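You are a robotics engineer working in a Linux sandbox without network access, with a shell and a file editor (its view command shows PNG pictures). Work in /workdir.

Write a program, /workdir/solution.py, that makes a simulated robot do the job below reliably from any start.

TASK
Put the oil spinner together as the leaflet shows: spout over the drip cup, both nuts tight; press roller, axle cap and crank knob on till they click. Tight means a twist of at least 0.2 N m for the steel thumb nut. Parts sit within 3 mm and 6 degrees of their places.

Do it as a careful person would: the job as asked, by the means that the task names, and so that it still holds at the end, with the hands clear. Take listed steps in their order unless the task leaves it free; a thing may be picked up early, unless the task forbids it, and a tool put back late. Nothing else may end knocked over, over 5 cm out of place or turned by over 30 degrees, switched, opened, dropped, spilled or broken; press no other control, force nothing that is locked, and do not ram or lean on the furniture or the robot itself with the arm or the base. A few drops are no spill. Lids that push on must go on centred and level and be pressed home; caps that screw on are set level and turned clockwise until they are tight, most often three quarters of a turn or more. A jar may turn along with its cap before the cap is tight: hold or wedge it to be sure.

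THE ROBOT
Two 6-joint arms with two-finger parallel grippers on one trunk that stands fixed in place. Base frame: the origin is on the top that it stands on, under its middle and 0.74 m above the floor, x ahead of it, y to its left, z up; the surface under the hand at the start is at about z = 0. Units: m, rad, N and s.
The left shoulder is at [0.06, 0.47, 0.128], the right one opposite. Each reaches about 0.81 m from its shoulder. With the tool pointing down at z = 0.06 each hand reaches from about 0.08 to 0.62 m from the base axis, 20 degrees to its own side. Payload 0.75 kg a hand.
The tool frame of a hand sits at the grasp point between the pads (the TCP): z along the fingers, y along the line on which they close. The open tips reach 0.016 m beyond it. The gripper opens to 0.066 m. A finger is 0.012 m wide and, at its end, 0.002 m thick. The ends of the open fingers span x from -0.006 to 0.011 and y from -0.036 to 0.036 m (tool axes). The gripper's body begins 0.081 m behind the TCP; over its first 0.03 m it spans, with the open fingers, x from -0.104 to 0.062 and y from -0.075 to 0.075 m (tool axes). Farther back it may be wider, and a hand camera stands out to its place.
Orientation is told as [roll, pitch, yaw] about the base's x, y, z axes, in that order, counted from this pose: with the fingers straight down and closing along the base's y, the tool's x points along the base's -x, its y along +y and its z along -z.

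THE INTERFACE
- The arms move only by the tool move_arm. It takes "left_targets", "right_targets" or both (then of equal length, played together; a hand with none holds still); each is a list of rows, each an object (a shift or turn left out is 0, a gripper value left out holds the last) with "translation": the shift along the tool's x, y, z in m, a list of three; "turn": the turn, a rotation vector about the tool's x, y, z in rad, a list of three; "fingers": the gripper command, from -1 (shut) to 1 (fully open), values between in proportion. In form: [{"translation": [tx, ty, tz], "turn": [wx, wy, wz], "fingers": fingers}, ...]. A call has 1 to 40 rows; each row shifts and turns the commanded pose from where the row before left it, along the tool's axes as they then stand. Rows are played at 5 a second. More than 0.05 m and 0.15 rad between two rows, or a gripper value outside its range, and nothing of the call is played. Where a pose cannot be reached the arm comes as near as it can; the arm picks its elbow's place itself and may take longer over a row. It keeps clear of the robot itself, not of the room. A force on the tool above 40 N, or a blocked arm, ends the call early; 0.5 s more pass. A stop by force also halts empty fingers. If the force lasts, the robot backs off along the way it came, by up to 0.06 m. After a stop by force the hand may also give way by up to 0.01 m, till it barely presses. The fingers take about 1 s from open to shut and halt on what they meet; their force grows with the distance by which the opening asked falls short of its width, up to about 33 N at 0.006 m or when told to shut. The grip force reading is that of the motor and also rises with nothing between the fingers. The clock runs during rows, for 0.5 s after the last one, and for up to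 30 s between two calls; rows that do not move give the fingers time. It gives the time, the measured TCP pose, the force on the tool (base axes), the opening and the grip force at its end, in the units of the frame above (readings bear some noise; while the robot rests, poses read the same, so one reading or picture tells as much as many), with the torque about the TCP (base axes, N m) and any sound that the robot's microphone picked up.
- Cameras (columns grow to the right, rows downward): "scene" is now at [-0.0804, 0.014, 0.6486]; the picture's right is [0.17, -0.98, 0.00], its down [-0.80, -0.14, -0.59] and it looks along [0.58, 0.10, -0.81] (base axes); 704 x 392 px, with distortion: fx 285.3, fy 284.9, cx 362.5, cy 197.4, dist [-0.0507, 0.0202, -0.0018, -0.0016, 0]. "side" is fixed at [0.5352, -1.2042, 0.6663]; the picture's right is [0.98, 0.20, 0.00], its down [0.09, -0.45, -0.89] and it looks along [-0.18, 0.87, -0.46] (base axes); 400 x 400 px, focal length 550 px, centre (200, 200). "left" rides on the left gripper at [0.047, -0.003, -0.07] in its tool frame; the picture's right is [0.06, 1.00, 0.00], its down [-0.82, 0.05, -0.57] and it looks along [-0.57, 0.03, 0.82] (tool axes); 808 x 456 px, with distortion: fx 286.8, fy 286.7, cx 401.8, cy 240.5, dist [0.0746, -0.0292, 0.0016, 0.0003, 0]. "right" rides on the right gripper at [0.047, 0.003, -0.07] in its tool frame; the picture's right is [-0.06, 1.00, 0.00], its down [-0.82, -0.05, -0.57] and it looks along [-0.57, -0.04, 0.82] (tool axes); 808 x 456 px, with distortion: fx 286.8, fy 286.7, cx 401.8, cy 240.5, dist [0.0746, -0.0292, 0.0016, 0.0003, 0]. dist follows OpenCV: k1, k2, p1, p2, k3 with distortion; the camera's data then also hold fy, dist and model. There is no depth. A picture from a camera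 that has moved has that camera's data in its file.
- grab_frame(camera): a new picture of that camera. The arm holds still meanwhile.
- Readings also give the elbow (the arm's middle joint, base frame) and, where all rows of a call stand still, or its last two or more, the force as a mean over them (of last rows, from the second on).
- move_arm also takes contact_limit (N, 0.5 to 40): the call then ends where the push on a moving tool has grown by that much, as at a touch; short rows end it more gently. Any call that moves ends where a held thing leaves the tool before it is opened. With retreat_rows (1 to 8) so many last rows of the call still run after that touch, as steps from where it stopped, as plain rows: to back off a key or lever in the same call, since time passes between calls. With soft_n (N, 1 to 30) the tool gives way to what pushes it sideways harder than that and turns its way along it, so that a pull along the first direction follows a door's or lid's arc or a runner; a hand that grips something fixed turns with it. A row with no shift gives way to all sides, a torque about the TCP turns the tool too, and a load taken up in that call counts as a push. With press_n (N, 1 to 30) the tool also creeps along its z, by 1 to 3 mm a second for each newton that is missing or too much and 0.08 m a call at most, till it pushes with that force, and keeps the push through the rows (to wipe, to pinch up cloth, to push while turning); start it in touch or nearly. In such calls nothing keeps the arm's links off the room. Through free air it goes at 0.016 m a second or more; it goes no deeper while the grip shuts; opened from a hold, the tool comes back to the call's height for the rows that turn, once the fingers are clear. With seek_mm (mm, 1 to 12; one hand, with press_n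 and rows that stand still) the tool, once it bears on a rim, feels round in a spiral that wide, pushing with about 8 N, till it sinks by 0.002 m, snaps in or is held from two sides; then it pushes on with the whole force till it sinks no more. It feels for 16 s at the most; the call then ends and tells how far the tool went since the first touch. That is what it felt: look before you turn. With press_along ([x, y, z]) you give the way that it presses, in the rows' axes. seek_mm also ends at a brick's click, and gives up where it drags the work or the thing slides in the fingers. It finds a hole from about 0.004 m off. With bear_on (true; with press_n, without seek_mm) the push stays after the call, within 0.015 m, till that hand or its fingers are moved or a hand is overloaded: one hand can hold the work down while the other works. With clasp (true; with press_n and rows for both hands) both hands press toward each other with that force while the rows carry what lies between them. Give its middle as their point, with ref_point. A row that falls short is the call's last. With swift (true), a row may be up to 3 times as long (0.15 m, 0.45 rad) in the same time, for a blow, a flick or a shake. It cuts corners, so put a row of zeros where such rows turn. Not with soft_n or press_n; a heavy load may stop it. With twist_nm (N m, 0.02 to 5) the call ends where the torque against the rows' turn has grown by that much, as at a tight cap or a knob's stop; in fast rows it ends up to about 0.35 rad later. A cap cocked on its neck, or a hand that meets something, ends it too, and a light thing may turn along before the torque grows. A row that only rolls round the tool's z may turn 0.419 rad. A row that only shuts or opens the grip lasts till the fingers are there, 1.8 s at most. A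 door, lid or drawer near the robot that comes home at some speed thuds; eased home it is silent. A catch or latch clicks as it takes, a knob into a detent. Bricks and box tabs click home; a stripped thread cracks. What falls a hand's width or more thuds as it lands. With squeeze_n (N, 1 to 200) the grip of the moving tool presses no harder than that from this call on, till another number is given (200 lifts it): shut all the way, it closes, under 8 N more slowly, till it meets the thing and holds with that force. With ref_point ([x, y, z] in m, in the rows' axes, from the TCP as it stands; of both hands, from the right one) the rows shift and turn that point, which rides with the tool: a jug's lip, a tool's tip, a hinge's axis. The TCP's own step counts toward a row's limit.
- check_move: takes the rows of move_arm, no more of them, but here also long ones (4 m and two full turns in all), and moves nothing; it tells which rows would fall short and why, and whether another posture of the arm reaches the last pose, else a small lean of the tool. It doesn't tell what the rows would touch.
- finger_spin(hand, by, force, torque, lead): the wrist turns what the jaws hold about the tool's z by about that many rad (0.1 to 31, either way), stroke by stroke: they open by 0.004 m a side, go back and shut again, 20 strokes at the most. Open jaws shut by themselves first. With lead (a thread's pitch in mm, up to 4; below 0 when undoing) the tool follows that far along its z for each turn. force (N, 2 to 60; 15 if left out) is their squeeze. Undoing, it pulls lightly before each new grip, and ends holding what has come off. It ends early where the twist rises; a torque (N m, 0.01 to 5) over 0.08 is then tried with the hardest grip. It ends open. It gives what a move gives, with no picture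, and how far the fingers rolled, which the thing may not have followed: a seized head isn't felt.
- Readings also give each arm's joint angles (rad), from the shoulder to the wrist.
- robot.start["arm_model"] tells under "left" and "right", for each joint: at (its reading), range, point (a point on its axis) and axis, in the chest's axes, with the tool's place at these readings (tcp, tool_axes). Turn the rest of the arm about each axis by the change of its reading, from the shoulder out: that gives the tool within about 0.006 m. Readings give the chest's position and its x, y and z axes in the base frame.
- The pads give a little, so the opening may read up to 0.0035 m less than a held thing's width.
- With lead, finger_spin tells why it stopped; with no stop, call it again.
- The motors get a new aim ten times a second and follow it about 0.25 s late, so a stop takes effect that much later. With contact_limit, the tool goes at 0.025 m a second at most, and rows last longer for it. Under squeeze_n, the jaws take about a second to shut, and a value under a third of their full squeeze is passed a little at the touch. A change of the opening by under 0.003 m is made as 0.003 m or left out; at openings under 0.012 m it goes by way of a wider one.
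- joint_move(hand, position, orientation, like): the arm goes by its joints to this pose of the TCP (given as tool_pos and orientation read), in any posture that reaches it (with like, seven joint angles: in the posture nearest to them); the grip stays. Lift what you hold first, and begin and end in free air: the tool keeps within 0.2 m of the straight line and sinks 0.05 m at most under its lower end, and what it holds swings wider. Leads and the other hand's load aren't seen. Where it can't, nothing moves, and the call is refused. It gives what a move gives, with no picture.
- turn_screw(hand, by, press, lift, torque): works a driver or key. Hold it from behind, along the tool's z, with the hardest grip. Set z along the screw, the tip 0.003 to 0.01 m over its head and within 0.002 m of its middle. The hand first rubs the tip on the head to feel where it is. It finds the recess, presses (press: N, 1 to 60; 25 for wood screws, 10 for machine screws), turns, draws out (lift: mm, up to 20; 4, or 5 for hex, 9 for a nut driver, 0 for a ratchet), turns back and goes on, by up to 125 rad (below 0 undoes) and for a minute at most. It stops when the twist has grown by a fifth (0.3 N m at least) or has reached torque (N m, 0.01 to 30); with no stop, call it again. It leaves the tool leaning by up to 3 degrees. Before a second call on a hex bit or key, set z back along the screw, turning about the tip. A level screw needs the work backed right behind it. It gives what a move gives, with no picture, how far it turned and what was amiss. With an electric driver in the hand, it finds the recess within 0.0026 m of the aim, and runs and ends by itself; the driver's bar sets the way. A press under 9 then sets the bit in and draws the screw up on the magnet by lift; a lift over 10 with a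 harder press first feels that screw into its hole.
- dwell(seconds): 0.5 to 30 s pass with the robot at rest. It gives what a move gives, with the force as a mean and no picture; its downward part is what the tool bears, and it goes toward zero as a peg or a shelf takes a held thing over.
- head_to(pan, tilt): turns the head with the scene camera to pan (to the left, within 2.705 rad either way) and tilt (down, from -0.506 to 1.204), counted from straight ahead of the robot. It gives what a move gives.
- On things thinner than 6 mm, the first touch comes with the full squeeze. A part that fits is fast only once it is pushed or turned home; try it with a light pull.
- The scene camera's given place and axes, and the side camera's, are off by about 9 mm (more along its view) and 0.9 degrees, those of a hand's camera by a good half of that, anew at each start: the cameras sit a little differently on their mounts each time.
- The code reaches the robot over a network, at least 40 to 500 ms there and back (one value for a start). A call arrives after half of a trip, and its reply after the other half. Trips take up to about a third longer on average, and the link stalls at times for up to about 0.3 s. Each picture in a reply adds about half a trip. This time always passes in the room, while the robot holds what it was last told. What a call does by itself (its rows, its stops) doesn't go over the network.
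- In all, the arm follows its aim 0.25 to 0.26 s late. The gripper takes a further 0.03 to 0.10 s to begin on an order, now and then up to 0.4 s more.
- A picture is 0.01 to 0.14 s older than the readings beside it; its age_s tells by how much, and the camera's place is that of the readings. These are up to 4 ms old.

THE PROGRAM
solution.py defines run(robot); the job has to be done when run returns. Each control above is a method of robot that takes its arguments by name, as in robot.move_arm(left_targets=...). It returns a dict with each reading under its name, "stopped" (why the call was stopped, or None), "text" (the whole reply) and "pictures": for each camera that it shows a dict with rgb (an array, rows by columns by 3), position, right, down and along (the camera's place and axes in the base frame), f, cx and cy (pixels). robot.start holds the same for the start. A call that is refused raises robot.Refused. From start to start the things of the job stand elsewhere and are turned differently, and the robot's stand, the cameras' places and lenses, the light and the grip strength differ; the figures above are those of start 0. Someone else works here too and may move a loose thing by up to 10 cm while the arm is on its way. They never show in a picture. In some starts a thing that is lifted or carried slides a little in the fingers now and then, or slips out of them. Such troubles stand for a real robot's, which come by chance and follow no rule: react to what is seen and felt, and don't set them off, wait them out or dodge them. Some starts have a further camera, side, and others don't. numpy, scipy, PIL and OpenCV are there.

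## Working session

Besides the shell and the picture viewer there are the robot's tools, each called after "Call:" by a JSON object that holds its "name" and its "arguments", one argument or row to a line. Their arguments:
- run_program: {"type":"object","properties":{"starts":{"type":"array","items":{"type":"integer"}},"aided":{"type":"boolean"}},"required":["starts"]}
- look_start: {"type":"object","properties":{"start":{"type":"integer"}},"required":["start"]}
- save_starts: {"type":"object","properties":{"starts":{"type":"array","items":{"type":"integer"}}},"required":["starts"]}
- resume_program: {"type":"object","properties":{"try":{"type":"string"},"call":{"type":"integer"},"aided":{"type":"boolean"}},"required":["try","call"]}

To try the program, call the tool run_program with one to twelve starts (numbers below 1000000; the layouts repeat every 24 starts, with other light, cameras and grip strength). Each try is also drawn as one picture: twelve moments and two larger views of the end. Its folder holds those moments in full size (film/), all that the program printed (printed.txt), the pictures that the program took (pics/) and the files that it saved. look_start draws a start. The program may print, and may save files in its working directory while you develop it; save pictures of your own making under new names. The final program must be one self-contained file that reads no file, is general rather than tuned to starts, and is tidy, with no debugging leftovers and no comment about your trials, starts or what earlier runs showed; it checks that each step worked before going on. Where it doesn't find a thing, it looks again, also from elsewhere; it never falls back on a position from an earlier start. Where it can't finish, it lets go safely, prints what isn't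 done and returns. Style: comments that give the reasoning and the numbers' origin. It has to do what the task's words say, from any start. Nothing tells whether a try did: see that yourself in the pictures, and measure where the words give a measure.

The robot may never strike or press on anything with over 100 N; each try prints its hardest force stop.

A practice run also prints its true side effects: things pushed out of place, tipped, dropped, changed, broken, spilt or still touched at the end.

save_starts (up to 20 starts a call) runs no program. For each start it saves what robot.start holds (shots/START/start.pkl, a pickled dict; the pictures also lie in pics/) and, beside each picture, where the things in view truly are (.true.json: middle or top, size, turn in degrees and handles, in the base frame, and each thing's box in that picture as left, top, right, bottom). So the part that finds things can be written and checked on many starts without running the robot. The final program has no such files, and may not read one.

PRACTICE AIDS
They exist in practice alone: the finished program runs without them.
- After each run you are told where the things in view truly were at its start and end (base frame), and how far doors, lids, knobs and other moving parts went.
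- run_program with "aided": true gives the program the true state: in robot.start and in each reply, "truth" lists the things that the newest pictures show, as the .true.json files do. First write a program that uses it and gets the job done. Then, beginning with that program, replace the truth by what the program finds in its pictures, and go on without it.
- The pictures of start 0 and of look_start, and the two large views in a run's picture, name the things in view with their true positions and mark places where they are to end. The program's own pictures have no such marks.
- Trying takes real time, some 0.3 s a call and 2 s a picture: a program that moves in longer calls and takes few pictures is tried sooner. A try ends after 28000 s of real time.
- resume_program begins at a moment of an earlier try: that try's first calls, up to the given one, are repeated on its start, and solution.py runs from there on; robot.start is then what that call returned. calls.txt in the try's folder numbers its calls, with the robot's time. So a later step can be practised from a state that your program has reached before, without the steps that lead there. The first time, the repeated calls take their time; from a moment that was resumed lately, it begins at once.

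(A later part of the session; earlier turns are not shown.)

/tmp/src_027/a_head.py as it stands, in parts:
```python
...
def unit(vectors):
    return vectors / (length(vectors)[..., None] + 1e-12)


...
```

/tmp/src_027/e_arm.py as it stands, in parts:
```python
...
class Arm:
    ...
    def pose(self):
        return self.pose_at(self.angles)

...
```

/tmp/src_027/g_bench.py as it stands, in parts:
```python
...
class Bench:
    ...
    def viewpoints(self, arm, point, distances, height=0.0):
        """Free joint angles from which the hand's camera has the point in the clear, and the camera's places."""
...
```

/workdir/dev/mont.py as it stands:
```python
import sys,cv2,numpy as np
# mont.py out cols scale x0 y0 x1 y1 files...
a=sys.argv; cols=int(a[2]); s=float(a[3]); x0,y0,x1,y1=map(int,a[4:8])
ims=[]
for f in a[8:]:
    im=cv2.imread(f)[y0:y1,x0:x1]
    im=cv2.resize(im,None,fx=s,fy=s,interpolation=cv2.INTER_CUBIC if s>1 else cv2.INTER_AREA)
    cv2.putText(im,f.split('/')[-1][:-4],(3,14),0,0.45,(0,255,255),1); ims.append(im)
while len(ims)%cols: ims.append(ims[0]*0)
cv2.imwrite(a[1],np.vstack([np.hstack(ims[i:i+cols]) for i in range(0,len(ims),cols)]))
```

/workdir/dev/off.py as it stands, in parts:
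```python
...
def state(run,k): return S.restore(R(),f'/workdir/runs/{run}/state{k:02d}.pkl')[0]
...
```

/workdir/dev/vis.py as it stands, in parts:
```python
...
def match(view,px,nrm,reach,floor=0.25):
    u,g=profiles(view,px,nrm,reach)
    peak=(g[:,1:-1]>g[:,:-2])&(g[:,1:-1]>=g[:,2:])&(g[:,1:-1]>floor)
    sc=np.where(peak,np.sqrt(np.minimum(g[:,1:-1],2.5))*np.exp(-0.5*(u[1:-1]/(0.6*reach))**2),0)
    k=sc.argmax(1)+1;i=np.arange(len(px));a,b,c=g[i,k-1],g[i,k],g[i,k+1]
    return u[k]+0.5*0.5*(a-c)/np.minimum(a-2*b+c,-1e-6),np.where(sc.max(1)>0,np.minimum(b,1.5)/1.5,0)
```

```bash
cd /workdir; sed -n '334,760p' runs/027_start0/log.txt | grep -v "\[v0" | cut -c1-190 | grep -v "^stroke\|regrip" | head -260
```

```text
==== step 8 call 249 time 440.50 cpu 96.70
chain thumb nut 15.52 [('right', np.int64(9)), ('left', np.int64(4))]
move thumb nut right False 37.00
      T [ 66.09 103.78   7.  ] tilt 0 yaw 48.00 [0.0, 0.014] B [0.325, 0.033] -88.00 
measure thumb nut 0.38 [-1.28 -0.36 -0.05]
      T [ 66.09 103.78   7.  ] tilt 0 yaw 48.00 [0.0, 0.014] B [0.325, 0.033] -88.00 
measure thumb nut 0.69 [ 0.03  0.54 -0.14]
gripped thumb nut 24.40 32.90
      T [ 66.13 104.78   7.  ] tilt 0 yaw 48.00 [0.0, 0.014] B [0.325, 0.033] -88.00  inhand err [ 0.07 -0.81  0.2 ]
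grip thumb nut 0.88 129 [-0.01  0.2   0.03 -0.42 -0.05  0.38] free 0.91 [-0.1   0.58  0.08 -0.02  0.01  0.06]
      T [-155.18 -272.73   67.  ] tilt 1 yaw 78.00 [0.059, 0.074] B [0.325, 0.033] -88.00  inhand err [1.45 0.89 0.67]
slip? thumb nut 0.91 0.10 [ 0.01 -0.04  0.   -0.09 -0.06  0.19] 24.40
measure thumb nut 0.42 [-0.96 -0.58 -0.05]
chain thumb nut 0.68 [('left', np.int64(4))]
move thumb nut left True 0.00
measure thumb nut 0.69 [ 0.77  0.16 -0.03]
measure thumb nut 0.44 [-0.16 -0.18 -0.01]
gripped thumb nut 24.40 33.30
      T [-155.15 -271.73    7.  ] tilt 0 yaw 78.00 [0.0, 0.014] B [0.325, 0.033] -88.00  inhand err [0.15 1.75 0.09]
grip thumb nut 0.68 112 [0.   0.07 0.   0.48 0.13 0.17] free 0.80 [-0.02  1.45  0.01 -0.02  0.02  0.22]
      T [-110.68   -1.11  192.  ] tilt 0 yaw -87.00 [0.185, 0.199] B [0.325, 0.033] -88.00  inhand err [-0.2  -0.94 -1.63]
slip? thumb nut 0.86 1.71 [-0.04  0.4  -0.01 -0.04 -0.06  1.56] 24.40
SLIPPED
base 0.84 101 [-0.13 -0.92 -0.02  0.02] 0.97
   off [ 0.3  -0.23 -0.06  0.7  -1.44 19.33]
      T [-109.68   -1.15  178.  ] tilt 0 yaw -87.00 [0.171, 0.185] B [0.325, 0.033] -88.00  inhand err [-0.6  -0.96  0.13]
slip? thumb nut 0.83 0.03 [ 0.03 -0.06  0.   -0.02  0.01  0.05] 24.40
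base 0.88 92 [-0.14 -0.88  0.05  0.04] 0.94
   off [ 0.24  0.03 -0.09  1.22 -0.66  5.26]
settled 0.49 3.36
in -3.04 [-0.03  0.23  0.19 -0.56  0.54 -0.44] [5.0, -2.6, 14.3]
   >> 336 move_arm stopped in row 5 (left hand): the torque grew by the amount asked
   wring 0.04 0.21 [-0.13, -0.29, 0.26] [-2.7, 1.5, -9.0] [ 0.04 -0.75 -2.37] 24.40
   wring 0.12 0.31 [0.0, -0.09, 0.36] [-0.3, -1.4, -4.8] [-0.21 -0.62 -2.57] 24.40
      T [-112.64   -0.04  165.  ] tilt 0 yaw 254.00 [0.158, 0.172] B [0.326, 0.034] -88.00 
base 0.95 55 [-0.03 -2.09  1.01  0.02] 2.35
seated thumb nut 0.37 0.59 127 [-0.13 -0.67 -0.   -0.75  0.64  3.6 ]
      T [-112.64   -0.04  165.  ] tilt 0 yaw 254.00 [0.158, 0.172] B [0.326, 0.034] -88.00 
base 0.90 81 [ 0.22 -1.9   1.38 -0.02] 2.62
seated thumb nut 0.38 0.54 112 [-0.38 -0.57  0.   -0.89  0.79  2.23]
      T [-112.64   -0.04  165.  ] tilt 0 yaw 254.00 [0.158, 0.172] B [0.326, 0.034] -88.00 
spot 0.64 0.64
==== step 9 call 349 time 651.20 cpu 105.25
chain thumb nut 0.82 [('right', np.int64(4))]
move thumb nut right True -0.00
      T [-112.64   -0.04  165.  ] tilt 0 yaw 254.00 [0.158, 0.172] B [0.326, 0.034] -88.00 
measure thumb nut 0.63 [-0.49  0.51 -0.01]
      T [-112.64   -0.04  165.  ] tilt 0 yaw 254.00 [0.158, 0.172] B [0.326, 0.034] -88.00 
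measure thumb nut 0.37 [-0.37 -0.17 -0.05]
gripped thumb nut 24.40 33.10
      T [ 199.27 -266.09    7.  ] tilt 0 yaw -23.00 [0.0, 0.014] B [0.326, 0.034] -88.00  inhand err [-1.53  0.1   0.07]
      T [-112.64   -0.04  165.  ] tilt 0 yaw 254.00 [0.158, 0.172] B [0.326, 0.034] -88.00 
grip thumb nut 0.66 127 [-0.01  0.11  0.   -1.41 -0.2   0.2 ] free 0.76 [-0.35  1.54  0.   -0.02 -0.    0.11]
      T [115.4  -3.  194. ] tilt 0 yaw 97.00 [0.187, 0.201] B [0.326, 0.034] -88.00  inhand err [-1.31 -1.09  0.01]
      T [-112.64   -0.04  165.  ] tilt 0 yaw 254.00 [0.158, 0.172] B [0.326, 0.034] -88.00 
slip? thumb nut 0.75 0.88 [ 0.18  0.15 -0.01 -0.47  0.01  0.25] 24.20
base 0.43 68 [ 0.01 -0.75  0.73  0.01] 1.07
   off [ 0.31  0.25 -0.23 -2.74  2.37 21.17]
      T [115.4  -3.  194. ] tilt 0 yaw 97.00 [0.187, 0.201] B [0.326, 0.034] -88.00  inhand err [-1.31 -1.09  0.01]
      T [-112.64   -0.04  165.  ] tilt 0 yaw 254.00 [0.158, 0.172] B [0.326, 0.034] -88.00 
spot 0.62 0.62
      T [113.5    0.06 179.  ] tilt 0 yaw 98.00 [0.172, 0.186] B [0.326, 0.034] -88.00  inhand err [-1.04 -1.63 -0.08]
      T [-112.64   -0.04  165.  ] tilt 0 yaw 254.00 [0.158, 0.172] B [0.326, 0.034] -88.00 
slip? thumb nut 0.75 0.83 [ 0.09  0.03 -0.01 -0.47  0.02  0.28] 24.20
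base 0.72 65 [ 0.04 -0.88 -0.51 -0.  ] 1.05
   off [-0.09 -0.12  0.16 -2.   -1.34  6.17]
settled 0.41 3.47
in -2.73 [-0.14 -0.31  0.34  1.42 -0.91 -0.13] [13.5, 19.4, 5.5]
   >> 412 move_arm stopped in row 6 (right hand): the torque grew by the amount asked
   wring 0.05 0.28 [0.13, -0.19, 0.33] [-8.0, -12.2, -15.9] [-0.2  -0.51 -6.84] 24.40
      T [111.75   1.06 165.  ] tilt 0 yaw 81.00 [0.158, 0.172] B [0.326, 0.033] -89.00 
      T [-112.32   -1.03  165.  ] tilt 0 yaw 254.00 [0.158, 0.172] B [0.326, 0.033] -89.00 
base 0.70 146 [-0.5   1.47  0.93  0.14] 2.41
BASE MOVED 2.41
seated thumb nut 0.64 0.71 136 [ 0.01 -0.31 -0.   -0.69  0.01 -1.01]
      T [111.75   1.06 165.  ] tilt 0 yaw 81.00 [0.158, 0.172] B [0.326, 0.033] -89.00 
      T [-112.32   -1.03  165.  ] tilt 0 yaw 254.00 [0.158, 0.172] B [0.326, 0.033] -89.00 
spot 0.61 0.61
==== step 10 call 425 time 797.90 cpu 108.52
chain hand wheel 2.25 [('right', np.int64(151))]
move hand wheel right True 22.00
measure hand wheel 0.95 [ 1.09  1.96 -0.11]
measure hand wheel 0.63 [ 0.24 -0.36  0.12]
gripped hand wheel 19.00 33.20
      T [411.9  121.84  13.  ] tilt 0 yaw 235.00 [0.0, 0.025] B [0.326, 0.033] -89.00  inhand err [ 0.77 -0.71  0.52]
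grip hand wheel 0.79 301 [ 0.03 -0.3  -0.02  0.32 -0.07 -0.44] free 0.80 [ 0.01 -0.11 -0.04 -0.01  0.   -0.01]
      T [ 55.72   0.03 222.  ] tilt 1 yaw -1.00 [0.209, 0.235] B [0.326, 0.033] -89.00  inhand err [ 0.33 -1.31  0.31]
slip? hand wheel 0.82 1.22 [ 0.58  0.18  1.33  0.07 -0.02  0.09] 19.00
base 0.42 40 [ 0.09  0.13 -0.8   0.05] 0.98
   off [ 0.57 -0.29 -0.44  3.53 -0.77 51.13]
      T [ 55.72   0.03 222.  ] tilt 1 yaw -1.00 [0.208, 0.235] B [0.326, 0.033] -89.00  inhand err [ 0.33 -1.31  0.31]
spot 0.58 0.58
      T [ 54.72   0.05 208.  ] tilt 0 yaw -1.00 [0.195, 0.221] B [0.326, 0.033] -89.00  inhand err [ 0.01 -1.27 -0.11]
slip? hand wheel 0.83 1.21 [ 0.57  0.22  1.28  0.07 -0.    0.08] 19.00
base 0.47 43 [ 0.05  0.49 -0.42  0.02] 0.71
   off [ 0.14 -0.14  0.05  2.68 -0.64 37.26]
settled 0.44 3.60
in -1.11 [ 0.59  0.51 -0.1   0.18  0.34 29.89] [14.8, 19.7, 8.8]
BLOCKED
      T [ 54.74   1.05 207.  ] tilt 0 yaw -1.00 [0.194, 0.22] B [0.326, 0.033] -89.00  inhand err [ 0.54 -1.82 -0.1 ]
slip? hand wheel 0.82 1.18 [ 0.58  0.2   1.26  0.07 -0.01  0.08] 19.00
base 0.66 50 [0.11 0.01 0.18 0.08] 0.39
   off [ 0.27 -0.03 -0.23  2.27 -0.13 36.39]
settled 0.21 3.60
in -2.10 [ 0.39  0.76 -0.14 -0.55 -0.24 28.9 ] [14.0, 19.4, 8.7]
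BLOCKED
      T [ 54.71  -0.95 205.  ] tilt 1 yaw -1.00 [0.192, 0.218] B [0.326, 0.033] -89.00  inhand err [-0.24 -1.42  0.1 ]
slip? hand wheel 0.83 1.20 [ 0.6   0.21  1.26  0.07 -0.01  0.07] 19.00
base 0.80 35 [ 0.03  0.04 -0.35  0.08] 0.42
   off [-0.09 -0.24 -0.2   2.25 -1.65 34.4 ]
settled 0.42 2.10
in -0.39 [ 0.49  0.64  0.1   2.58 -0.77 30.61] [13.4, 16.9, 9.8]
BLOCKED
      T [ 49.73   0.14 205.  ] tilt 0 yaw -1.00 [0.192, 0.218] B [0.326, 0.033] -89.00  inhand err [ 0.45 -1.02  0.31]
slip? hand wheel 0.84 1.15 [ 0.6   0.19  1.21  0.07 -0.01  0.08] 19.00
base 0.46 28 [ 0.04 -0.31 -0.5   0.07] 0.66
   off [ 0.11  0.    0.14 -2.31 -0.97 33.81]
settled 0.69 2.60
in -8.70 [-0.21 -0.23  0.3  -1.71 -0.42 22.3 ] [16.7, 20.0, 6.3]
down [ 0.15  0.37 -0.02 -1.37 -0.64  2.39] [15.2, 20.4, 5.1]
      T [ 51.73   0.1  170.  ] tilt 0 yaw -1.00 [0.158, 0.183] B [0.326, 0.033] -89.00 
base 0.47 36 [ 0.07  0.21 -1.52  0.05] 1.66
seated hand wheel 0.81 0.82 251 [ 0.11  0.19  0.   -0.82 -1.09 -0.75]
==== step 11 call 466 time 851.40 cpu 111.58
chain drive roller 4.00 [('right', np.int64(8))]
move drive roller right True 30.00
measure drive roller 0.87 [-0.96 -0.16  0.09]
measure drive roller 0.73 [-0.34  0.22  0.19]
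gripped drive roller 20.60 32.60
      T [256.04  73.55   9.  ] tilt 0 yaw 57.00 [0.0, 0.018] B [0.326, 0.033] -89.00  inhand err [ 2.25 -0.99 -0.28]
grip drive roller 0.75 101 [-0.   -0.04 -0.   -0.43 -0.06 -0.32] free 0.91 [-0.38 -1.21  0.2   0.03 -0.03  0.08]
      T [  1.72  -0.02 199.  ] tilt 1 yaw 118.00 [0.189, 0.208] B [0.326, 0.033] -89.00  inhand err [-0.12 -0.28  0.3 ]
slip? drive roller 0.80 0.19 [ 0.03  0.01 -0.    0.08  0.05 -0.3 ] 20.60
base 0.00 0 [0. 0. 0. 0.] 0.00
   off [-0.64  0.34 -0.56 -1.52 -0.42 30.68]
      T [  0.72  -0.01 199.  ] tilt 1 yaw 118.00 [0.19, 0.208] B [0.326, 0.033] -89.00  inhand err [-0.12  0.72  0.3 ]
spot 0.58 0.58
      T [  1.73   0.98 185.  ] tilt 1 yaw 118.00 [0.176, 0.194] B [0.326, 0.033] -89.00  inhand err [ 0.16 -0.6   0.  ]
slip? drive roller 0.87 0.19 [ 0.15  0.17 -0.08  0.13  0.01 -0.36] 20.60
base 0.00 0 [0. 0. 0. 0.] 0.00
   off [-0.62  0.28 -0.54 -1.45 -0.84 16.65]
settled 0.56 3.51
in -3.76 [-0.17 -0.63 -0.39 -0.52 -0.43  9.24] [14.7, 20.2, 7.2]
BLOCKED
      T [  1.72  -0.02 184.  ] tilt 0 yaw 118.00 [0.175, 0.193] B [0.326, 0.033] -89.00  inhand err [ 0.56 -0.86 -0.33]
slip? drive roller 0.91 0.23 [ 0.31  0.3  -0.15  0.15  0.06 -0.38] 20.60
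base 0.00 0 [0. 0. 0. 0.] 0.00
   off [-0.16  0.24 -0.23 -1.87  0.34 16.3 ]
settled 0.91 1.95
in -1.74 [-0.15 -0.69  0.14  0.21  0.21 11.26] [15.4, 19.6, 7.4]
BLOCKED
      T [ -1.28   0.03 184.  ] tilt 0 yaw 119.00 [0.175, 0.194] B [0.326, 0.033] -89.00  inhand err [ 0.06 -0.29 -0.73]
slip? drive roller 0.91 0.20 [ 0.12  0.25 -0.06  0.12  0.03 -0.33] 20.60
base 0.00 0 [0. 0. 0. 0.] 0.00
   off [-0.07  0.24  0.17  0.62  1.35 16.76]
settled 0.49 4.35
in -9.27 [-0.1   0.23  0.16  0.97  0.61  3.73] [16.5, 21.3, 5.8]
down [-0.19  0.06  0.18 -0.21  0.1   1.63] [15.6, 21.2, 5.8]
press 4.00 [-0.14 -0.36 -0.09  0.13  0.18  1.44] [15.4, 20.6, 7.6]
press 8.00 [ 0.72 -1.09 -0.09  1.87  0.34  1.21] [-9.4, -9.5, 4.8]
press 11.99 [ 0.44 -1.09 -0.23  2.24  1.01  1.19] [5.2, 5.0, 15.6]
press 15.98 [-0.06 -0.64  0.17  2.55  0.79  1.35] [-11.1, -15.9, 3.6]
   >> 508 move_arm heard: snap
press 19.98 [-0.14 -0.93 -0.19  2.92  0.87  0.04] [10.0, 9.8, 22.8]
      T [  0.72  -0.01 168.  ] tilt 0 yaw 118.00 [0.159, 0.177] B [0.326, 0.033] -89.00 
base 0.00 0 [0. 0. 0. 0.] 0.00
seated drive roller 0.75 0.86 109 [ 0.33  0.51 -0.    0.3  -1.14  0.64]
==== step 12 call 512 time 904.50 cpu 114.35
chain axle cap 3.19 [('right', np.int64(7))]
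move axle cap right True 22.00
measure axle cap 0.57 [-1.63 -0.01  0.04]
measure axle cap 0.49 [0.05 0.1  0.13]
gripped axle cap 16.70 33.10
      T [276.12 135.21   7.  ] tilt 0 yaw 263.00 [0.0, 0.013] B [0.326, 0.033] -89.00  inhand err [ 2.02 -1.01  0.33]
grip axle cap 0.38 71 [ 0.    0.   -0.   -0.64 -0.1  -0.24] free 0.73 [ 0.07 -5.05 -0.01  0.77  0.12 -1.38]
      T [ 54.76   2.05 214.  ] tilt 1 yaw -82.00 [0.207, 0.221] B [0.326, 0.033] -89.00  inhand err [ 1.27 -0.69  0.13]
   wide 0.52 0.71 [ 0.22 15.58 -0.13 -0.18 -0.   -0.59]
slip? axle cap 0.71 4.65 [ 0.22 15.58 -0.13 -0.18 -0.   -0.59] 16.70
SLIPPED
MISHAP the axle cap has turned in the fingers
      T [ 507.72 -118.87  300.  ] tilt 22 yaw 231.00 [0.289, 0.31] B [0.326, 0.033] -89.00  inhand err [ 3.19 -1.79 -1.74]
spot 0.62 0.62
      T [-151.07 -158.38   62.  ] tilt 16 yaw -68.00 [0.052, 0.072] B [0.326, 0.033] -89.00  inhand err [0.44 0.03 0.36]
slip? axle cap 0.65 0.73 [-0.02 -1.4   0.   -0.49 -0.04  1.5 ] 16.70
measure axle cap 0.54 [0.4  4.23 0.  ]
measure axle cap 0.47 [1.92 0.39 0.03]
orient axle cap [0.] -0.64
chain axle cap 3.72 [('left', np.int64(7))]
move axle cap left True 22.00
measure axle cap 0.46 [-0.29  0.3   0.03]
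measure axle cap 0.34 [ 0.22 -0.05  0.06]
gripped axle cap 16.70 33.10
      T [-153.98 -153.33    7.  ] tilt 0 yaw -67.00 [0.0, 0.013] B [0.326, 0.033] -89.00  inhand err [-1.97 -1.89  0.37]
grip axle cap 0.58 71 [ 0.    0.02 -0.    0.6  -0.06 -0.02] free 0.54 [ 0.22  2.82 -0.06  0.07  0.06 -0.49]
      T [ 51.76   2.1  217.  ] tilt 0 yaw -68.00 [0.211, 0.224] B [0.326, 0.033] -89.00  inhand err [-0.4  -1.42  0.29]
slip? axle cap 0.73 1.08 [ 0.57  4.21 -0.3   0.46 -0.03 -1.29] 16.70
base 0.00 0 [0. 0. 0. 0.] 0.00
   off [ 0.11 -0.12 -1.4   1.73 -0.95 29.48]
      T [ 51.76   2.1  217.  ] tilt 0 yaw -68.00 [0.211, 0.224] B [0.326, 0.033] -89.00  inhand err [-0.4  -1.42  0.29]
spot 0.61 0.61
      T [ 52.73   0.09 203.  ] tilt 0 yaw -67.00 [0.196, 0.21] B [0.326, 0.033] -89.00  inhand err [-0.13 -0.98  0.38]
slip? axle cap 0.80 1.23 [-0.05  4.77 -0.01  0.33 -0.14 -1.12] 16.70
base 1.00 7 [ 0.04 -0.51  0.58 -0.02] 0.82
   off [-0.15  0.29 -1.22 -1.2  -0.68 15.17]
settled 0.99 4.63
in -1.74 [-0.37  0.01 -0.51 -0.04  0.04  6.26] [13.8, -18.7, 9.1]
BLOCKED
      T [ 52.71  -0.91 200.  ] tilt 0 yaw -67.00 [0.194, 0.207] B [0.326, 0.033] -89.00  inhand err [-0.7  -1.61  0.26]
slip? axle cap 0.75 1.33 [-0.02  5.08 -0.02  0.4  -0.12 -1.3 ] 16.70
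base 1.00 7 [ 0.04 -0.6   0.62 -0.02] 0.92
   off [ 0.15 -0.09 -0.58 -0.99 -0.08 12.44]
settled 0.35 4.24
in -2.52 [-0.54 -0.2  -0.14  0.4   0.56  5.48] [12.7, -18.5, 9.2]
BLOCKED
      T [ 50.74   1.12 199.  ] tilt 0 yaw -66.00 [0.192, 0.206] B [0.326, 0.033] -89.00  inhand err [-0.58 -1.34  0.44]
slip? axle cap 0.70 1.17 [-0.04  4.65 -0.01  0.43 -0.12 -1.26] 16.70
base 1.00 6 [ 0.05 -0.23  0.57 -0.01] 0.71
   off [ 0.06  0.   -0.14  1.55  0.21 11.35]
settled 0.64 3.95
in -1.42 [-0.77  0.06 -0.19  1.09 -0.36  6.58] [10.2, -14.8, 7.4]
BLOCKED
      T [ 53.69  -1.93 198.  ] tilt 0 yaw -66.00 [0.192, 0.205] B [0.326, 0.033] -89.00  inhand err [-0.48 -1.24 -0.03]
slip? axle cap 0.61 0.98 [-0.22  3.88  0.1   0.48 -0.09 -1.28] 16.70
base 1.00 8 [ 0.04 -0.49  0.54 -0.02] 0.79
   off [ 0.26  0.06 -0.05 -2.61 -0.62 10.58]
settled 0.29 2.53
in -0.64 [-0.67  0.12 -0.04 -2.48 -0.51  7.36] [13.6, -20.0, 10.2]
BLOCKED
      T [ 50.71  -0.88 199.  ] tilt 0 yaw -66.00 [0.192, 0.205] B [0.326, 0.033] -89.00  inhand err [-0.47 -1.52  0.74]
slip? axle cap 0.71 0.84 [-0.24  3.42  0.09  0.41 -0.11 -1.08] 16.70
base 1.00 8 [ 0.06 -0.31  0.67 -0.01] 0.84
   off [ 0.17 -0.03 -0.14  0.04  1.27 11.02]
settled 0.64 5.25
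in -2.31 [-0.78  0.   -0.01  0.07  1.78  5.69] [13.4, -19.5, 9.4]
BLOCKED
      T [ 54.76   2.05 203.  ] tilt 0 yaw -67.00 [0.196, 0.21] B [0.326, 0.033] -89.00  inhand err [ 0.08 -0.94  0.35]
slip? axle cap 0.80 1.41 [-0.47  5.43  0.22  0.42 -0.15 -1.36] 16.70
base 0.00 0 [0. 0. 0. 0.] 0.00
   off [-0.47 -0.1  -0.11 -0.41 -3.85 15.51]
settled 0.66 1.91
in -0.52 [-1.06  0.05 -0.14 -0.98 -1.92  7.48] [12.9, -19.2, 10.4]
BLOCKED
MISHAP the axle cap does not go onto its pin
      T [-434.43 -119.43  299.  ] tilt 23 yaw -9.00 [0.289, 0.309] B [0.326, 0.033] -89.00  inhand err [-3.86 -1.81  0.1 ]
spot 0.62 0.62
      T [ 152.91 -276.7    60.  ] tilt 1 yaw 217.00 [0.053, 0.066] B [0.326, 0.033] -89.00  inhand err [ 0.09 -2.76  0.68]
slip? axle cap 0.65 0.84 [-0.37 -2.89  0.1   0.62 -0.07 -1.74] 16.70
measure axle cap 0.40 [-0.87 -3.91  0.02]
measure axle cap 0.45 [-0.03  0.11  0.01]
orient axle cap [0.] -0.64
chain axle cap 3.23 [('right', np.int64(7))]
move axle cap right True 22.00
measure axle cap 0.48 [ 0.5  -1.31  0.02]
measure axle cap 0.41 [-0.19 -0.42  0.08]
gripped axle cap 16.80 32.80
      T [ 152.86 -279.7     7.  ] tilt 0 yaw 217.00 [0.0, 0.013] B [0.326, 0.033] -89.00  inhand err [ 0.55 -0.47  0.36]
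grip axle cap 0.60 65 [-0.   -0.01  0.   -1.3   0.08 -0.34] free 0.68 [-0.07  2.04  0.02  0.31 -0.05 -1.23]
      T [ 50.67  -2.88 215.  ] tilt 3 yaw 219.00 [0.208, 0.222] B [0.326, 0.033] -89.00  inhand err [ 0.72 -0.42 -0.72]
slip? axle cap 0.77 1.14 [ 0.19  2.72 -0.13  0.29  0.11  0.08] 16.70
base 0.56 39 [-0.01 -0.49 -0.16  0.07] 0.52
```

```bash
cd /workdir; awk '/==== step 0/{p=1} p' runs/027_start10/log.txt | grep -v "\[v0" | cut -c1-175 | grep -n "==== \|gripped\|slip?\|SLIPPED\|MISHAP\|>>\|inhand\|BLOCKED\|^in " | head -90; grep -n "" runs/027_start10/calls.txt | sed -n '188,200p' | cut -c1-200
```

```text
1:==== step 0 call 68 time 130.40 cpu 54.72
6:gripped bearing bush 20.70 21.90
7:      T [ 214.23 -324.65    5.  ] tilt 0 yaw 149.00 [0.0, 0.01] B [0.382, -0.017] 2.00  inhand err [1.07 1.52 0.08]
9:      T [ -0.5    2.04 127.  ] tilt 0 yaw -165.00 [0.122, 0.132] B [0.382, -0.017] 2.00  inhand err [-1.31  1.04 -1.1 ]
10:slip? bearing bush 0.73 1.04 [ 0.13  2.85  0.01  0.51  0.27 -1.85] 20.70
13:      T [ -1.57   0.08 106.  ] tilt 0 yaw -165.00 [0.101, 0.111] B [0.382, -0.017] 2.00  inhand err [-1.27  1.72 -0.53]
14:slip? bearing bush 0.61 0.43 [-0.07 -1.51  0.04 -0.31 -0.01  0.88] 20.70
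18:in 0.78 [ 0.19 -1.16 -0.45  2.22  1.34 35.78] [2.7, 3.7, 10.3]
19:BLOCKED
20:      T [ -1.53   1.08 107.  ] tilt 10 yaw -165.00 [0.1, 0.115] B [0.382, -0.017] 2.00  inhand err [-1.63  0.79 -0.86]
21:slip? bearing bush 0.72 2.96 [ 0.07  9.78 -0.08 -0.72  0.12  0.52] 20.70
22:SLIPPED
23:MISHAP the bearing bush has turned in the fingers
24:      T [-139.84 -492.39  300.  ] tilt 39 yaw 113.00 [0.287, 0.314] B [0.382, -0.017] 2.00  inhand err [ 0.78 -0.1  -1.61]
26:      T [-288.01  164.18   57.  ] tilt 1 yaw -121.00 [0.052, 0.063] B [0.382, -0.017] 2.00  inhand err [-3.34 -0.38 -0.92]
27:slip? bearing bush 0.73 0.19 [ 0.32  0.42 -0.26  0.28  0.11 -0.59] 20.70
33:gripped bearing bush 21.10 22.30
34:      T [-286.95  166.14    5.  ] tilt 0 yaw -121.00 [0.0, 0.01] B [0.382, -0.017] 2.00  inhand err [-0.87 -0.13 -0.07]
36:      T [ -2.6   -0.88 126.  ] tilt 0 yaw -90.00 [0.121, 0.131] B [0.382, -0.017] 2.00  inhand err [-0.75  0.15 -0.18]
37:slip? bearing bush 0.59 1.14 [ 0.37 -3.35 -0.01  0.81 -0.13 -1.51] 21.10
40:      T [ -0.57   0.04 107.  ] tilt 0 yaw -90.00 [0.102, 0.112] B [0.382, -0.017] 2.00  inhand err [-0.51  0.37 -0.29]
41:slip? bearing bush 0.69 1.21 [ 0.15 -3.8   0.01  0.75 -0.09 -1.38] 21.10
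45:in -9.21 [ 0.03  0.08  0.07 -0.41 -0.2  25.79] [0.8, -2.9, 6.5]
50:==== step 1 call 120 time 240.40 cpu 59.55
55:gripped drip cup 47.60 6.90
56:      T [-297.59 -224.73   14.  ] tilt 0 yaw 153.00 [0.0, 0.028] B [0.382, -0.017] 2.00  inhand err [-0.8  -4.98 -0.09]
58:      T [  -1.48 -111.99   89.  ] tilt 0 yaw 170.00 [0.074, 0.103] B [0.382, -0.017] 2.00  inhand err [-0.72 -2.34  0.61]
59:slip? drip cup 0.42 0.79 [-0.2  -1.31 -0.01 -0.41 -0.06  0.37] 47.30
62:      T [  -1.41 -109.99   35.  ] tilt 0 yaw 170.00 [0.021, 0.049] B [0.382, -0.017] 2.00  inhand err [-1.7  -2.03  0.3 ]
63:slip? drip cup 0.44 0.76 [-0.25 -1.3  -0.01 -0.41 -0.07  0.46] 47.30
67:in -4.13 [ 0.15  0.01  0.16  1.21  1.04 -0.13] [4.4, 4.9, 7.2]
71:==== step 2 call 136 time 265.10 cpu 61.68
80:gripped drum 2.40 21.70
81:      T [111.74 293.3   40.  ] tilt 0 yaw -174.00 [0.0, 0.08] B [0.382, -0.017] 2.00  inhand err [-1.92 11.17  0.07]
83:      T [  0.19  -6.99 153.  ] tilt 1 yaw 0.00 [0.11, 0.195] B [0.382, -0.017] 2.00  inhand err [ -0.35 -11.56  -1.32]
84:slip? drum 0.93 2.32 [ 0.97  0.04 -0.2   0.16 -0.06  0.06] 2.40
85:SLIPPED
88:      T [  0.19  -6.99 152.  ] tilt 1 yaw 0.00 [0.11, 0.195] B [0.382, -0.017] 2.00  inhand err [ -0.33 -12.16  -1.13]
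91:      T [ -0.95 -10.95 115.  ] tilt 0 yaw -1.00 [0.074, 0.156] B [0.382, -0.017] 2.00  inhand err [ -0.53 -12.42  -0.41]
92:slip? drum 0.84 0.10 [ 0.09 -0.04 -0.03  0.02 -0.02 -0.19] 2.40
96:in -9.22 [-0.16 -0.2  -0.17 -0.79  0.05 16.78] [1.3, -2.0, 3.6]
104:==== step 3 call 167 time 334.00 cpu 74.21
109:gripped basket 6.80 22.10
110:      T [-91.2  241.35  48.  ] tilt 0 yaw 139.00 [0.0, 0.096] B [0.382, -0.017] 2.00  inhand err [-0.27  0.6  -1.29]
112:      T [  0.47   1.01 188.  ] tilt 0 yaw 129.00 [0.14, 0.237] B [0.382, -0.017] 2.00  inhand err [-0.05  0.3  -5.67]
114:slip? basket 0.79 4.29 [-0.07 -0.24  0.04  1.43 -0.07  3.23] 7.10
115:SLIPPED
118:      T [  0.47   1.01 188.  ] tilt 0 yaw 129.00 [0.14, 0.237] B [0.382, -0.017] 2.00  inhand err [-0.03  0.32 -2.14]
121:      T [ -0.57   0.04 150.  ] tilt 0 yaw 129.00 [0.102, 0.199] B [0.382, -0.017] 2.00  inhand err [ 0.26 -0.13 -1.95]
122:slip? basket 0.78 0.08 [-0.    0.06  0.   -0.02 -0.01 -0.05] 7.10
126:in -7.42 [-0.22 -0.03  0.32 -0.46 -0.03 17.58] [11.9, -18.2, 3.3]
131:==== step 4 call 187 time 365.30 cpu 80.01
136:gripped lid 28.60 22.10
137:      T [-92.38 465.53  11.  ] tilt 0 yaw 47.00 [0.0, 0.021] B [0.382, -0.017] 2.00  inhand err [ 0.08 -0.27 -0.16]
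139:   >> 196 move_arm stopped in row 22 (left hand): the held thing left the tool
140:MISHAP stopped in row 22 (left hand): the held thing left the tool; the commanded pose is now the measured one
164:MISHAP the lid is nowhere to be seen
188:MISHAP the lid is nowhere to be seen
212:MISHAP the lid is nowhere to be seen
236:MISHAP the lid is nowhere to be seen
260:MISHAP the lid is nowhere to be seen
284:MISHAP the lid is nowhere to be seen
188:188 369.9 s move_arm
189:189 370.0 s grab_frame
190:190 371.9 s move_arm
191:191 372.1 s grab_frame
192:192 373.3 s move_arm
193:193 374.2 s move_arm
194:194 374.3 s grab_frame
195:195 376.2 s move_arm
196:196 381.7 s move_arm
197:197 385.5 s move_arm
198:198 386.7 s move_arm
199:199 386.7 s grab_frame
200:200 390.4 s move_arm
```

```bash
cd /workdir; awk '/==== step 4/{p=1} /==== step 5/{p=0} p' runs/027_start5/log.txt | grep -v "\[v0" | cut -c1-175 | head -60;  awk '/==== step 7/{p=1} p' runs/027_start5/log.txt | grep -v "\[v0" | cut -c1-175 | head -20; awk '/==== step 7/{p=1} p' runs/027_start9/log.txt | grep -v "\[v0" | cut -c1-175 | head -20
```

```text
==== step 4 call 161 time 338.50 cpu 78.11
chain lid 0.22 [('left', np.int64(4))]
move lid left True 0.00
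measure lid 0.63 [-1.2   1.56 -0.01]
measure lid 0.47 [ 0.04 -0.28 -0.02]
gripped lid 28.90 30.70
      T [-169.46  383.65   11.  ] tilt 0 yaw 143.00 [0.0, 0.021] B [0.242, 0.03] -20.00  inhand err [ 3.32 -1.26  0.39]
grip lid 0.65 189 [ 0.11  0.07  0.   -0.04 -0.28  0.09] free 0.60 [ 0.42  0.19  0.    0.19  0.07 -0.41]
      T [  2.72  -1.7  202.  ] tilt 25 yaw 65.00 [0.15, 0.254] B [0.242, 0.03] -20.00  inhand err [ 0.56 -3.35 -0.7 ]
   wide 0.36 0.60 [ -0.83 -22.33  -0.17  -0.3    0.01   0.37]
slip? lid 0.60 20.71 [ -0.83 -22.33  -0.17  -0.3    0.01   0.37] 28.90
SLIPPED
MISHAP the lid has turned in the fingers
      T [-135.11  377.    300.  ] tilt 25 yaw 145.00 [0.248, 0.352] B [0.242, 0.03] -20.00  inhand err [ 2.53 -1.35 -0.38]
spot 0.58 0.58
      T [-92.26 209.56  67.  ] tilt 3 yaw 103.00 [0.052, 0.082] B [0.242, 0.03] -20.00  inhand err [ 1.   -0.44 -0.07]
slip? lid 0.53 0.35 [-0.07  0.18 -0.03  0.06  0.04 -0.12] 28.90
measure lid 0.64 [ 1.65 -0.38 -0.04]
chain lid 0.29 [('left', np.int64(4))]
move lid left True -0.00
measure lid 0.58 [-0.47  0.43  0.01]
measure lid 0.51 [-0.11 -0.14  0.08]
gripped lid 28.90 29.70
      T [-92.   211.78  11.  ] tilt 0 yaw 103.00 [0.0, 0.021] B [0.242, 0.03] -20.00  inhand err [ 1.44 -0.27  0.3 ]
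grip lid 0.62 194 [ 0.12 -0.09 -0.    0.51 -0.28 -0.04] free 0.58 [ 0.35 -0.75  0.02  0.11  0.06 -0.24]
      T [ -3.34   0.35 196.  ] tilt 0 yaw 104.00 [0.185, 0.207] B [0.242, 0.03] -20.00  inhand err [-0.85 -0.64 -5.59]
   wide 0.27 0.59 [-0.    0.63  0.    0.82 -0.03  4.38]
slip? lid 0.59 7.03 [-0.    0.63  0.    0.82 -0.03  4.38] 28.10
SLIPPED
base 0.00 0 [0. 0. 0. 0.] 0.00
   off [ 0.19  0.98 -0.18 -3.6   0.12 61.77]
      T [ -3.34   0.35 196.  ] tilt 0 yaw 104.00 [0.185, 0.207] B [0.242, 0.03] -20.00  inhand err [-0.26 -1.32 -1.23]
base fits [0.   0.27 0.19 0.15 0.17]
spot 0.47 0.27
      T [  2.04   0.18 186.  ] tilt 1 yaw 105.00 [0.174, 0.198] B [0.242, 0.03] -20.00  inhand err [ 0.09 -1.04 -0.48]
slip? lid 0.60 0.11 [ 0.07  0.05  0.01  0.02  0.01 -0.05] 28.10
base 0.00 0 [0. 0. 0. 0.] 0.00
   off [-0.05 -0.12  0.18  1.05  1.89 51.21]
settled 0.49 3.72
in -10.04 [ 0.07  0.07 -0.16  0.86 -0.72 37.46] [2.2, -2.4, 4.8]
down [-0.22 -0.12  0.02  0.45  0.84  1.42] [0.3, -3.8, 6.0]
      T [  1.1   -0.16 135.  ] tilt 0 yaw 105.00 [0.124, 0.145] B [0.242, 0.03] -20.00 
base 0.89 111 [ 0.04  0.43  0.44 -0.02] 0.67
seated lid 0.43 0.76 192 [-0.26  0.   -0.    1.38  0.82  0.11]
==== step 7 call 246 time 476.40 cpu 93.45
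chain bridge bar 13.60 [('right', np.int64(64)), ('left', np.int64(56))]
move bridge bar right False 0.00
measure bridge bar 0.96 [ 0.49 -0.7  -0.1 ]
measure bridge bar 0.89 [-0.12 -0.4   0.09]
gripped bridge bar 35.50 30.00
      T [ 308.39 -212.89   21.  ] tilt 0 yaw -63.00 [0.0, 0.041] B [0.242, 0.03] -20.00  inhand err [-0.06  0.77  0.47]
grip bridge bar 0.91 174 [ 0.01 -0.11  0.46 -0.96 -0.01  0.25] free 0.91 [ 0.02 -0.05  0.01 -0.04  0.    0.11]
MISHAP no place to put the bridge bar down
      T [ 167.59 -513.15  322.  ] tilt 1 yaw 200.00 [0.301, 0.344] B [0.242, 0.03] -20.00  inhand err [ 0.19 -0.73 -0.49]
spot 0.64 0.64
MISHAP no place to put the bridge bar down
      T [ 168.19 -511.87  321.  ] tilt 0 yaw 200.00 [0.299, 0.342] B [0.242, 0.03] -20.00  inhand err [ 0.51 -0.54  0.39]
spot 0.64 0.64
MISHAP no place to put the bridge bar down
      T [ 169.13 -511.53  321.  ] tilt 0 yaw 200.00 [0.299, 0.342] B [0.242, 0.03] -20.00  inhand err [0.81 0.25 0.1 ]
spot 0.63 0.63
MISHAP no place to put the bridge bar down
      T [ 168.19 -511.87  321.  ] tilt 0 yaw 200.00 [0.3, 0.342] B [0.242, 0.03] -20.00  inhand err [ 0.42 -0.07  0.44]
spot 0.63 0.63
==== step 7 call 236 time 444.20 cpu 85.27
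chain bridge bar 11.73 [('right', np.int64(64)), ('left', np.int64(54))]
move bridge bar right False 0.00
measure bridge bar 0.97 [ 1.18  1.09 -0.03]
measure bridge bar 0.92 [0.14 0.33 0.16]
gripped bridge bar 35.70 27.20
      T [ 371.38 -294.15   21.  ] tilt 0 yaw 259.00 [0.0, 0.041] B [0.403, 0.069] -82.00  inhand err [-2.1  -0.95  0.33]
grip bridge bar 0.95 172 [ 0.02  0.01  0.25 -0.13 -0.03  0.01] free 0.95 [ 0.22  0.    0.01 -0.   -0.01  0.01]
MISHAP no place to put the bridge bar down
      T [ 512.91 -278.7   319.  ] tilt 0 yaw 262.00 [0.298, 0.34] B [0.403, 0.069] -82.00  inhand err [-1.15 -1.36  0.04]
spot 0.60 0.60
MISHAP no place to put the bridge bar down
      T [ 511.92 -278.56  320.  ] tilt 0 yaw 262.00 [0.299, 0.34] B [0.403, 0.069] -82.00  inhand err [-0.96 -0.33  0.16]
spot 0.59 0.59
MISHAP no place to put the bridge bar down
      T [ 512.91 -278.7   320.  ] tilt 0 yaw -98.00 [0.299, 0.341] B [0.403, 0.069] -82.00  inhand err [-1.06 -1.18 -0.33]
spot 0.59 0.59
MISHAP no place to put the bridge bar down
      T [ 512.77 -279.69  321.  ] tilt 0 yaw -98.00 [0.3, 0.341] B [0.403, 0.069] -82.00  inhand err [-0.98 -1.18  0.26]
spot 0.59 0.59
```

```bash
cd /workdir; grep -l "left the tool" runs/*/log.txt runs/*/printed.txt 2>/dev/null; for d in runs/02[0-7]*; do echo "$d: grips $(grep -c '^gripped' $d/log.txt) last $(grep '==== step' $d/log.txt | tail -1 | cut -c6-14) | $(grep -B2 SLIPPED $d/log.txt | grep 'slip?' | awk '{ if ($0 ~ /\[/) print}' | python3 -c "
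import sys,re
out=[]
for l in sys.stdin:
    m=re.match(r'slip\? (.*?) [\d.]+ ([\d.]+) \[(.*)\]',l)
    if m:
        v=[float(x) for x in m[3].split()]
        if abs(v[1])>7 or abs(v[5])>2.8: out.append(f'{m[1]}({v[1]:.0f}deg,{v[5]:.1f}mm)')
print(' '.join(out))
") | moved: $(grep 'no longer' $d/log.txt | sed 's/MISHAP the //; s/ is no longer.*//' | tr '\n' ',') | drop: $(grep -c 'MISHAP.*left the' $d/log.txt)"; done
```

```text
runs/023_start0/log.txt
runs/023_start10/log.txt
runs/026_start9/log.txt
runs/027_start10/log.txt
runs/005_start0/printed.txt
runs/023_start0/printed.txt
runs/027_start10/printed.txt
runs/020_start0: grips 4 last step 14 c |  | moved:  | drop: 0
runs/021_start0: grips  last  |  | moved:  | drop: 
runs/021_start10: grips  last  |  | moved:  | drop: 
runs/022_start0: grips 0 last (open(f's |  | moved:  | drop: 0
runs/022_start10: grips 0 last (open(f's |  | moved:  | drop: 0
runs/023_start0: grips 12 last step 9 ca |  | moved: thumb nut, | drop: 1
runs/023_start10: grips 13 last step 8 ca |  | moved:  | drop: 0
runs/024_start10: grips 0 last  |  | moved:  | drop: 0
runs/025_start10: grips 0 last  |  | moved:  | drop: 0
runs/026_start0: grips 11 last step 8 ca | drum(-1deg,5.4mm) spacer sleeve(2deg,3.1mm) | moved: drip cup, | drop: 0
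runs/026_start10: grips 1 last step 0 ca |  | moved: bearing bush, | drop: 0
runs/026_start5: grips 0 last  |  | moved:  | drop: 0
runs/026_start9: grips 11 last step 8 ca |  | moved: basket, | drop: 0
runs/027_start0: grips 16 last step 13 c | bearing bush(8deg,0.4mm) axle cap(16deg,-0.6mm) | moved: basket, | drop: 0
runs/027_start10: grips 6 last step 4 ca | bearing bush(10deg,0.5mm) basket(-0deg,3.2mm) | moved:  | drop: 1
runs/027_start5: grips 9 last step 7 ca | lid(-22deg,0.4mm) lid(1deg,4.4mm) | moved:  | drop: 0
runs/027_start9: grips 8 last step 7 ca |  | moved:  | drop: 0grep: runs/021_start0/log.txt: No such file or directory
grep: runs/021_start0/log.txt: No such file or directory
grep: runs/021_start0/log.txt: No such file or directory
grep: runs/021_start0/log.txt: No such file or directory
grep: runs/021_start0/log.txt: No such file or directory
grep: runs/021_start10/log.txt: No such file or directory
grep: runs/021_start10/log.txt: No such file or directory
grep: runs/021_start10/log.txt: No such file or directory
grep: runs/021_start10/log.txt: No such file or directory
grep: runs/021_start10/log.txt: No such file or directory
```

```bash
cd /workdir; awk '/==== step 13/{p=1} p' runs/027_start0/log.txt | cut -c1-175 | head -50; ls runs/027_start0/v06[4-6]*
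```

```text
==== step 13 call 635 time 1078.00 cpu 125.90
measure crank knob 0.85 [-0.18  0.62 -0.01]
      [v0638_108]
orient crank knob [0.] 0.00
measure crank knob 0.66 [ 0.4   0.37 -0.01]
      [v0640_109]
orient crank knob [0. 0.] 0.00
measure crank knob 0.80 [ 0.03 -0.2  -0.  ]
      [v0642_110]
orient crank knob [0. 0. 0.] 0.00
measure crank knob 0.66 [ 0.28 -0.06 -0.  ]
      [v0644_111]
orient crank knob [0. 0. 0. 0.] 0.00
measure crank knob 0.76 [ 0.03 -0.1   0.01]
      [v0646_112]
orient crank knob [0. 0. 0. 0. 0.] 0.00
MISHAP cannot tell which way the crank knob faces
spot 0.62 0.62
measure crank knob 0.71 [ 0.42 -0.43 -0.  ]
      [v0651_113]
orient crank knob [0.] 0.00
measure crank knob 0.73 [-0.04  0.24 -0.  ]
      [v0653_114]
orient crank knob [0. 0.] 0.00
measure crank knob 0.72 [-0.09 -0.21 -0.01]
      [v0655_115]
orient crank knob [0. 0. 0.] 0.00
measure crank knob 0.65 [-0.24  0.64 -0.01]
      [v0657_116]
orient crank knob [0. 0. 0. 0.] 0.00
measure crank knob 0.76 [ 0.2  -0.2   0.03]
      [v0659_117]
orient crank knob [0. 0. 0. 0. 0.] 0.00
MISHAP cannot tell which way the crank knob faces
spot 0.63 0.63
measure crank knob 0.60 [ 0.09  0.08 -0.  ]
      [v0664_118]
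orient crank knob [0.] 0.00
measure crank knob 0.66 [-0.19  0.25 -0.01]
      [v0666_119]
orient crank knob [0. 0.] 0.00
measure crank knob 0.84 [-0.66 -0.18 -0.02]
      [v0668_120]
orient crank knob [0. 0. 0.] 0.00
measure crank knob 0.71 [ 0.83 -0.71 -0.  ]
      [v0670_121]
orient crank knob [0. 0. 0. 0.] 0.00
measure crank knob 0.86 [-0.85  0.93 -0.01]
      [v0672_122]
orient crank knob [0. 0. 0. 0. 0.] 0.00
runs/027_start0/v0640_109.jpg
runs/027_start0/v0642_110.jpg
runs/027_start0/v0644_111.jpg
runs/027_start0/v0646_112.jpg
runs/027_start0/v0651_113.jpg
runs/027_start0/v0653_114.jpg
runs/027_start0/v0655_115.jpg
runs/027_start0/v0657_116.jpg
runs/027_start0/v0659_117.jpg
runs/027_start0/v0664_118.jpg
runs/027_start0/v0666_119.jpg
runs/027_start0/v0668_120.jpg
```

```bash
cd /workdir; python dev/mont.py /tmp/m.jpg 3 0.55 0 0 1212 684 runs/027_start0/v064[0246]*.jpg runs/027_start0/v065[13]*.jpg; cat > /tmp/t1.py <<'E'
exec(open('/workdir/dev/off.py').read())
job=state('027_start0',13)
th=job.loose[0];print(th.part.name,th.middle,th.lean,th.pose)
for d in (0.15,0.19,0.23,0.27):
  for arm in job.arms:
    a,e=job.viewpoints(arm,th.middle,(d,))
    if len(e):
        u=unit(e-th.middle);c=u@th.pose[:3,2]
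        print(d,arm.side,len(e),np.degrees(np.arccos(c.max())),np.degrees(np.arccos(-c.min())))
E
python /tmp/t1.py
```

```text
crank knob [0.41 0.22 0.01] 1.5707963267948966 [[-0.   -1.    0.07  0.41]
 [-0.    0.07  1.    0.21]
 [-1.   -0.   -0.    0.01]
 [ 0.    0.    0.    1.  ]]
0.15 left 7 81.16290345708914 83.83985452780365
0.19 left 112 23.862437146704252 68.29415732309612
0.23 left 175 22.736606476544107 74.50521275484249
0.27 left 210 20.627594296984125 59.086912953579876
0.27 right 2 115.02422172149771 60.305949500439134
```

View /tmp/m.jpg

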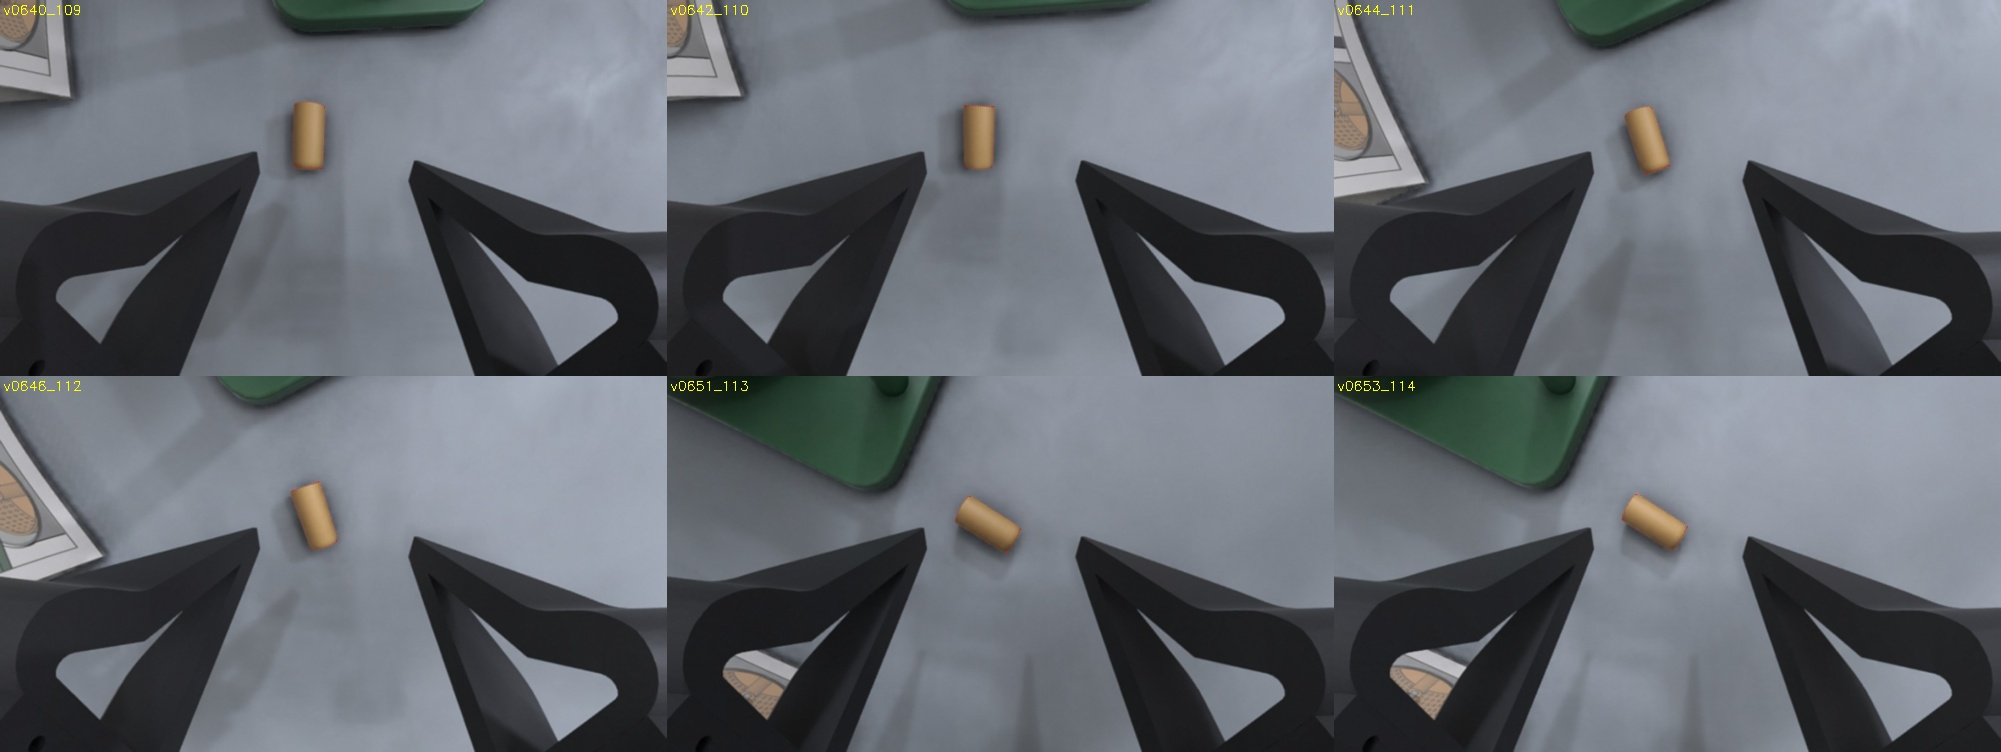

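```bash
cd /workdir; awk '/==== step 10/{p=1} /==== step 13/{p=0} p' runs/027_start0/log.txt | grep -B1 "   off" | grep -o "v0[0-9_]*" | tr '\n' ' '; cd runs/027_start0; F=$(awk '/==== step 10/{p=1} /==== step 13/{p=0} p' log.txt | grep -B1 "   off" | grep -o "v0[0-9_]*" | sed 's/$/.jpg/' | sed -n '1p;2p;6p;7p;10p;11p;17p;18p'); python ../../dev/mont.py /tmp/m.jpg 4 1.3 420 130 800 450 $F
```

```text
v0439_071 v0442_072 v0448_073 v0454_074 v0460_075 v0480_080 v0483_081 v0490_082 v0500_083 v0555_093 v0558_094 v0568_095 v0572_096 v0578_097 v0582_098 v0590_099 v0623_105 v0626_106 
```

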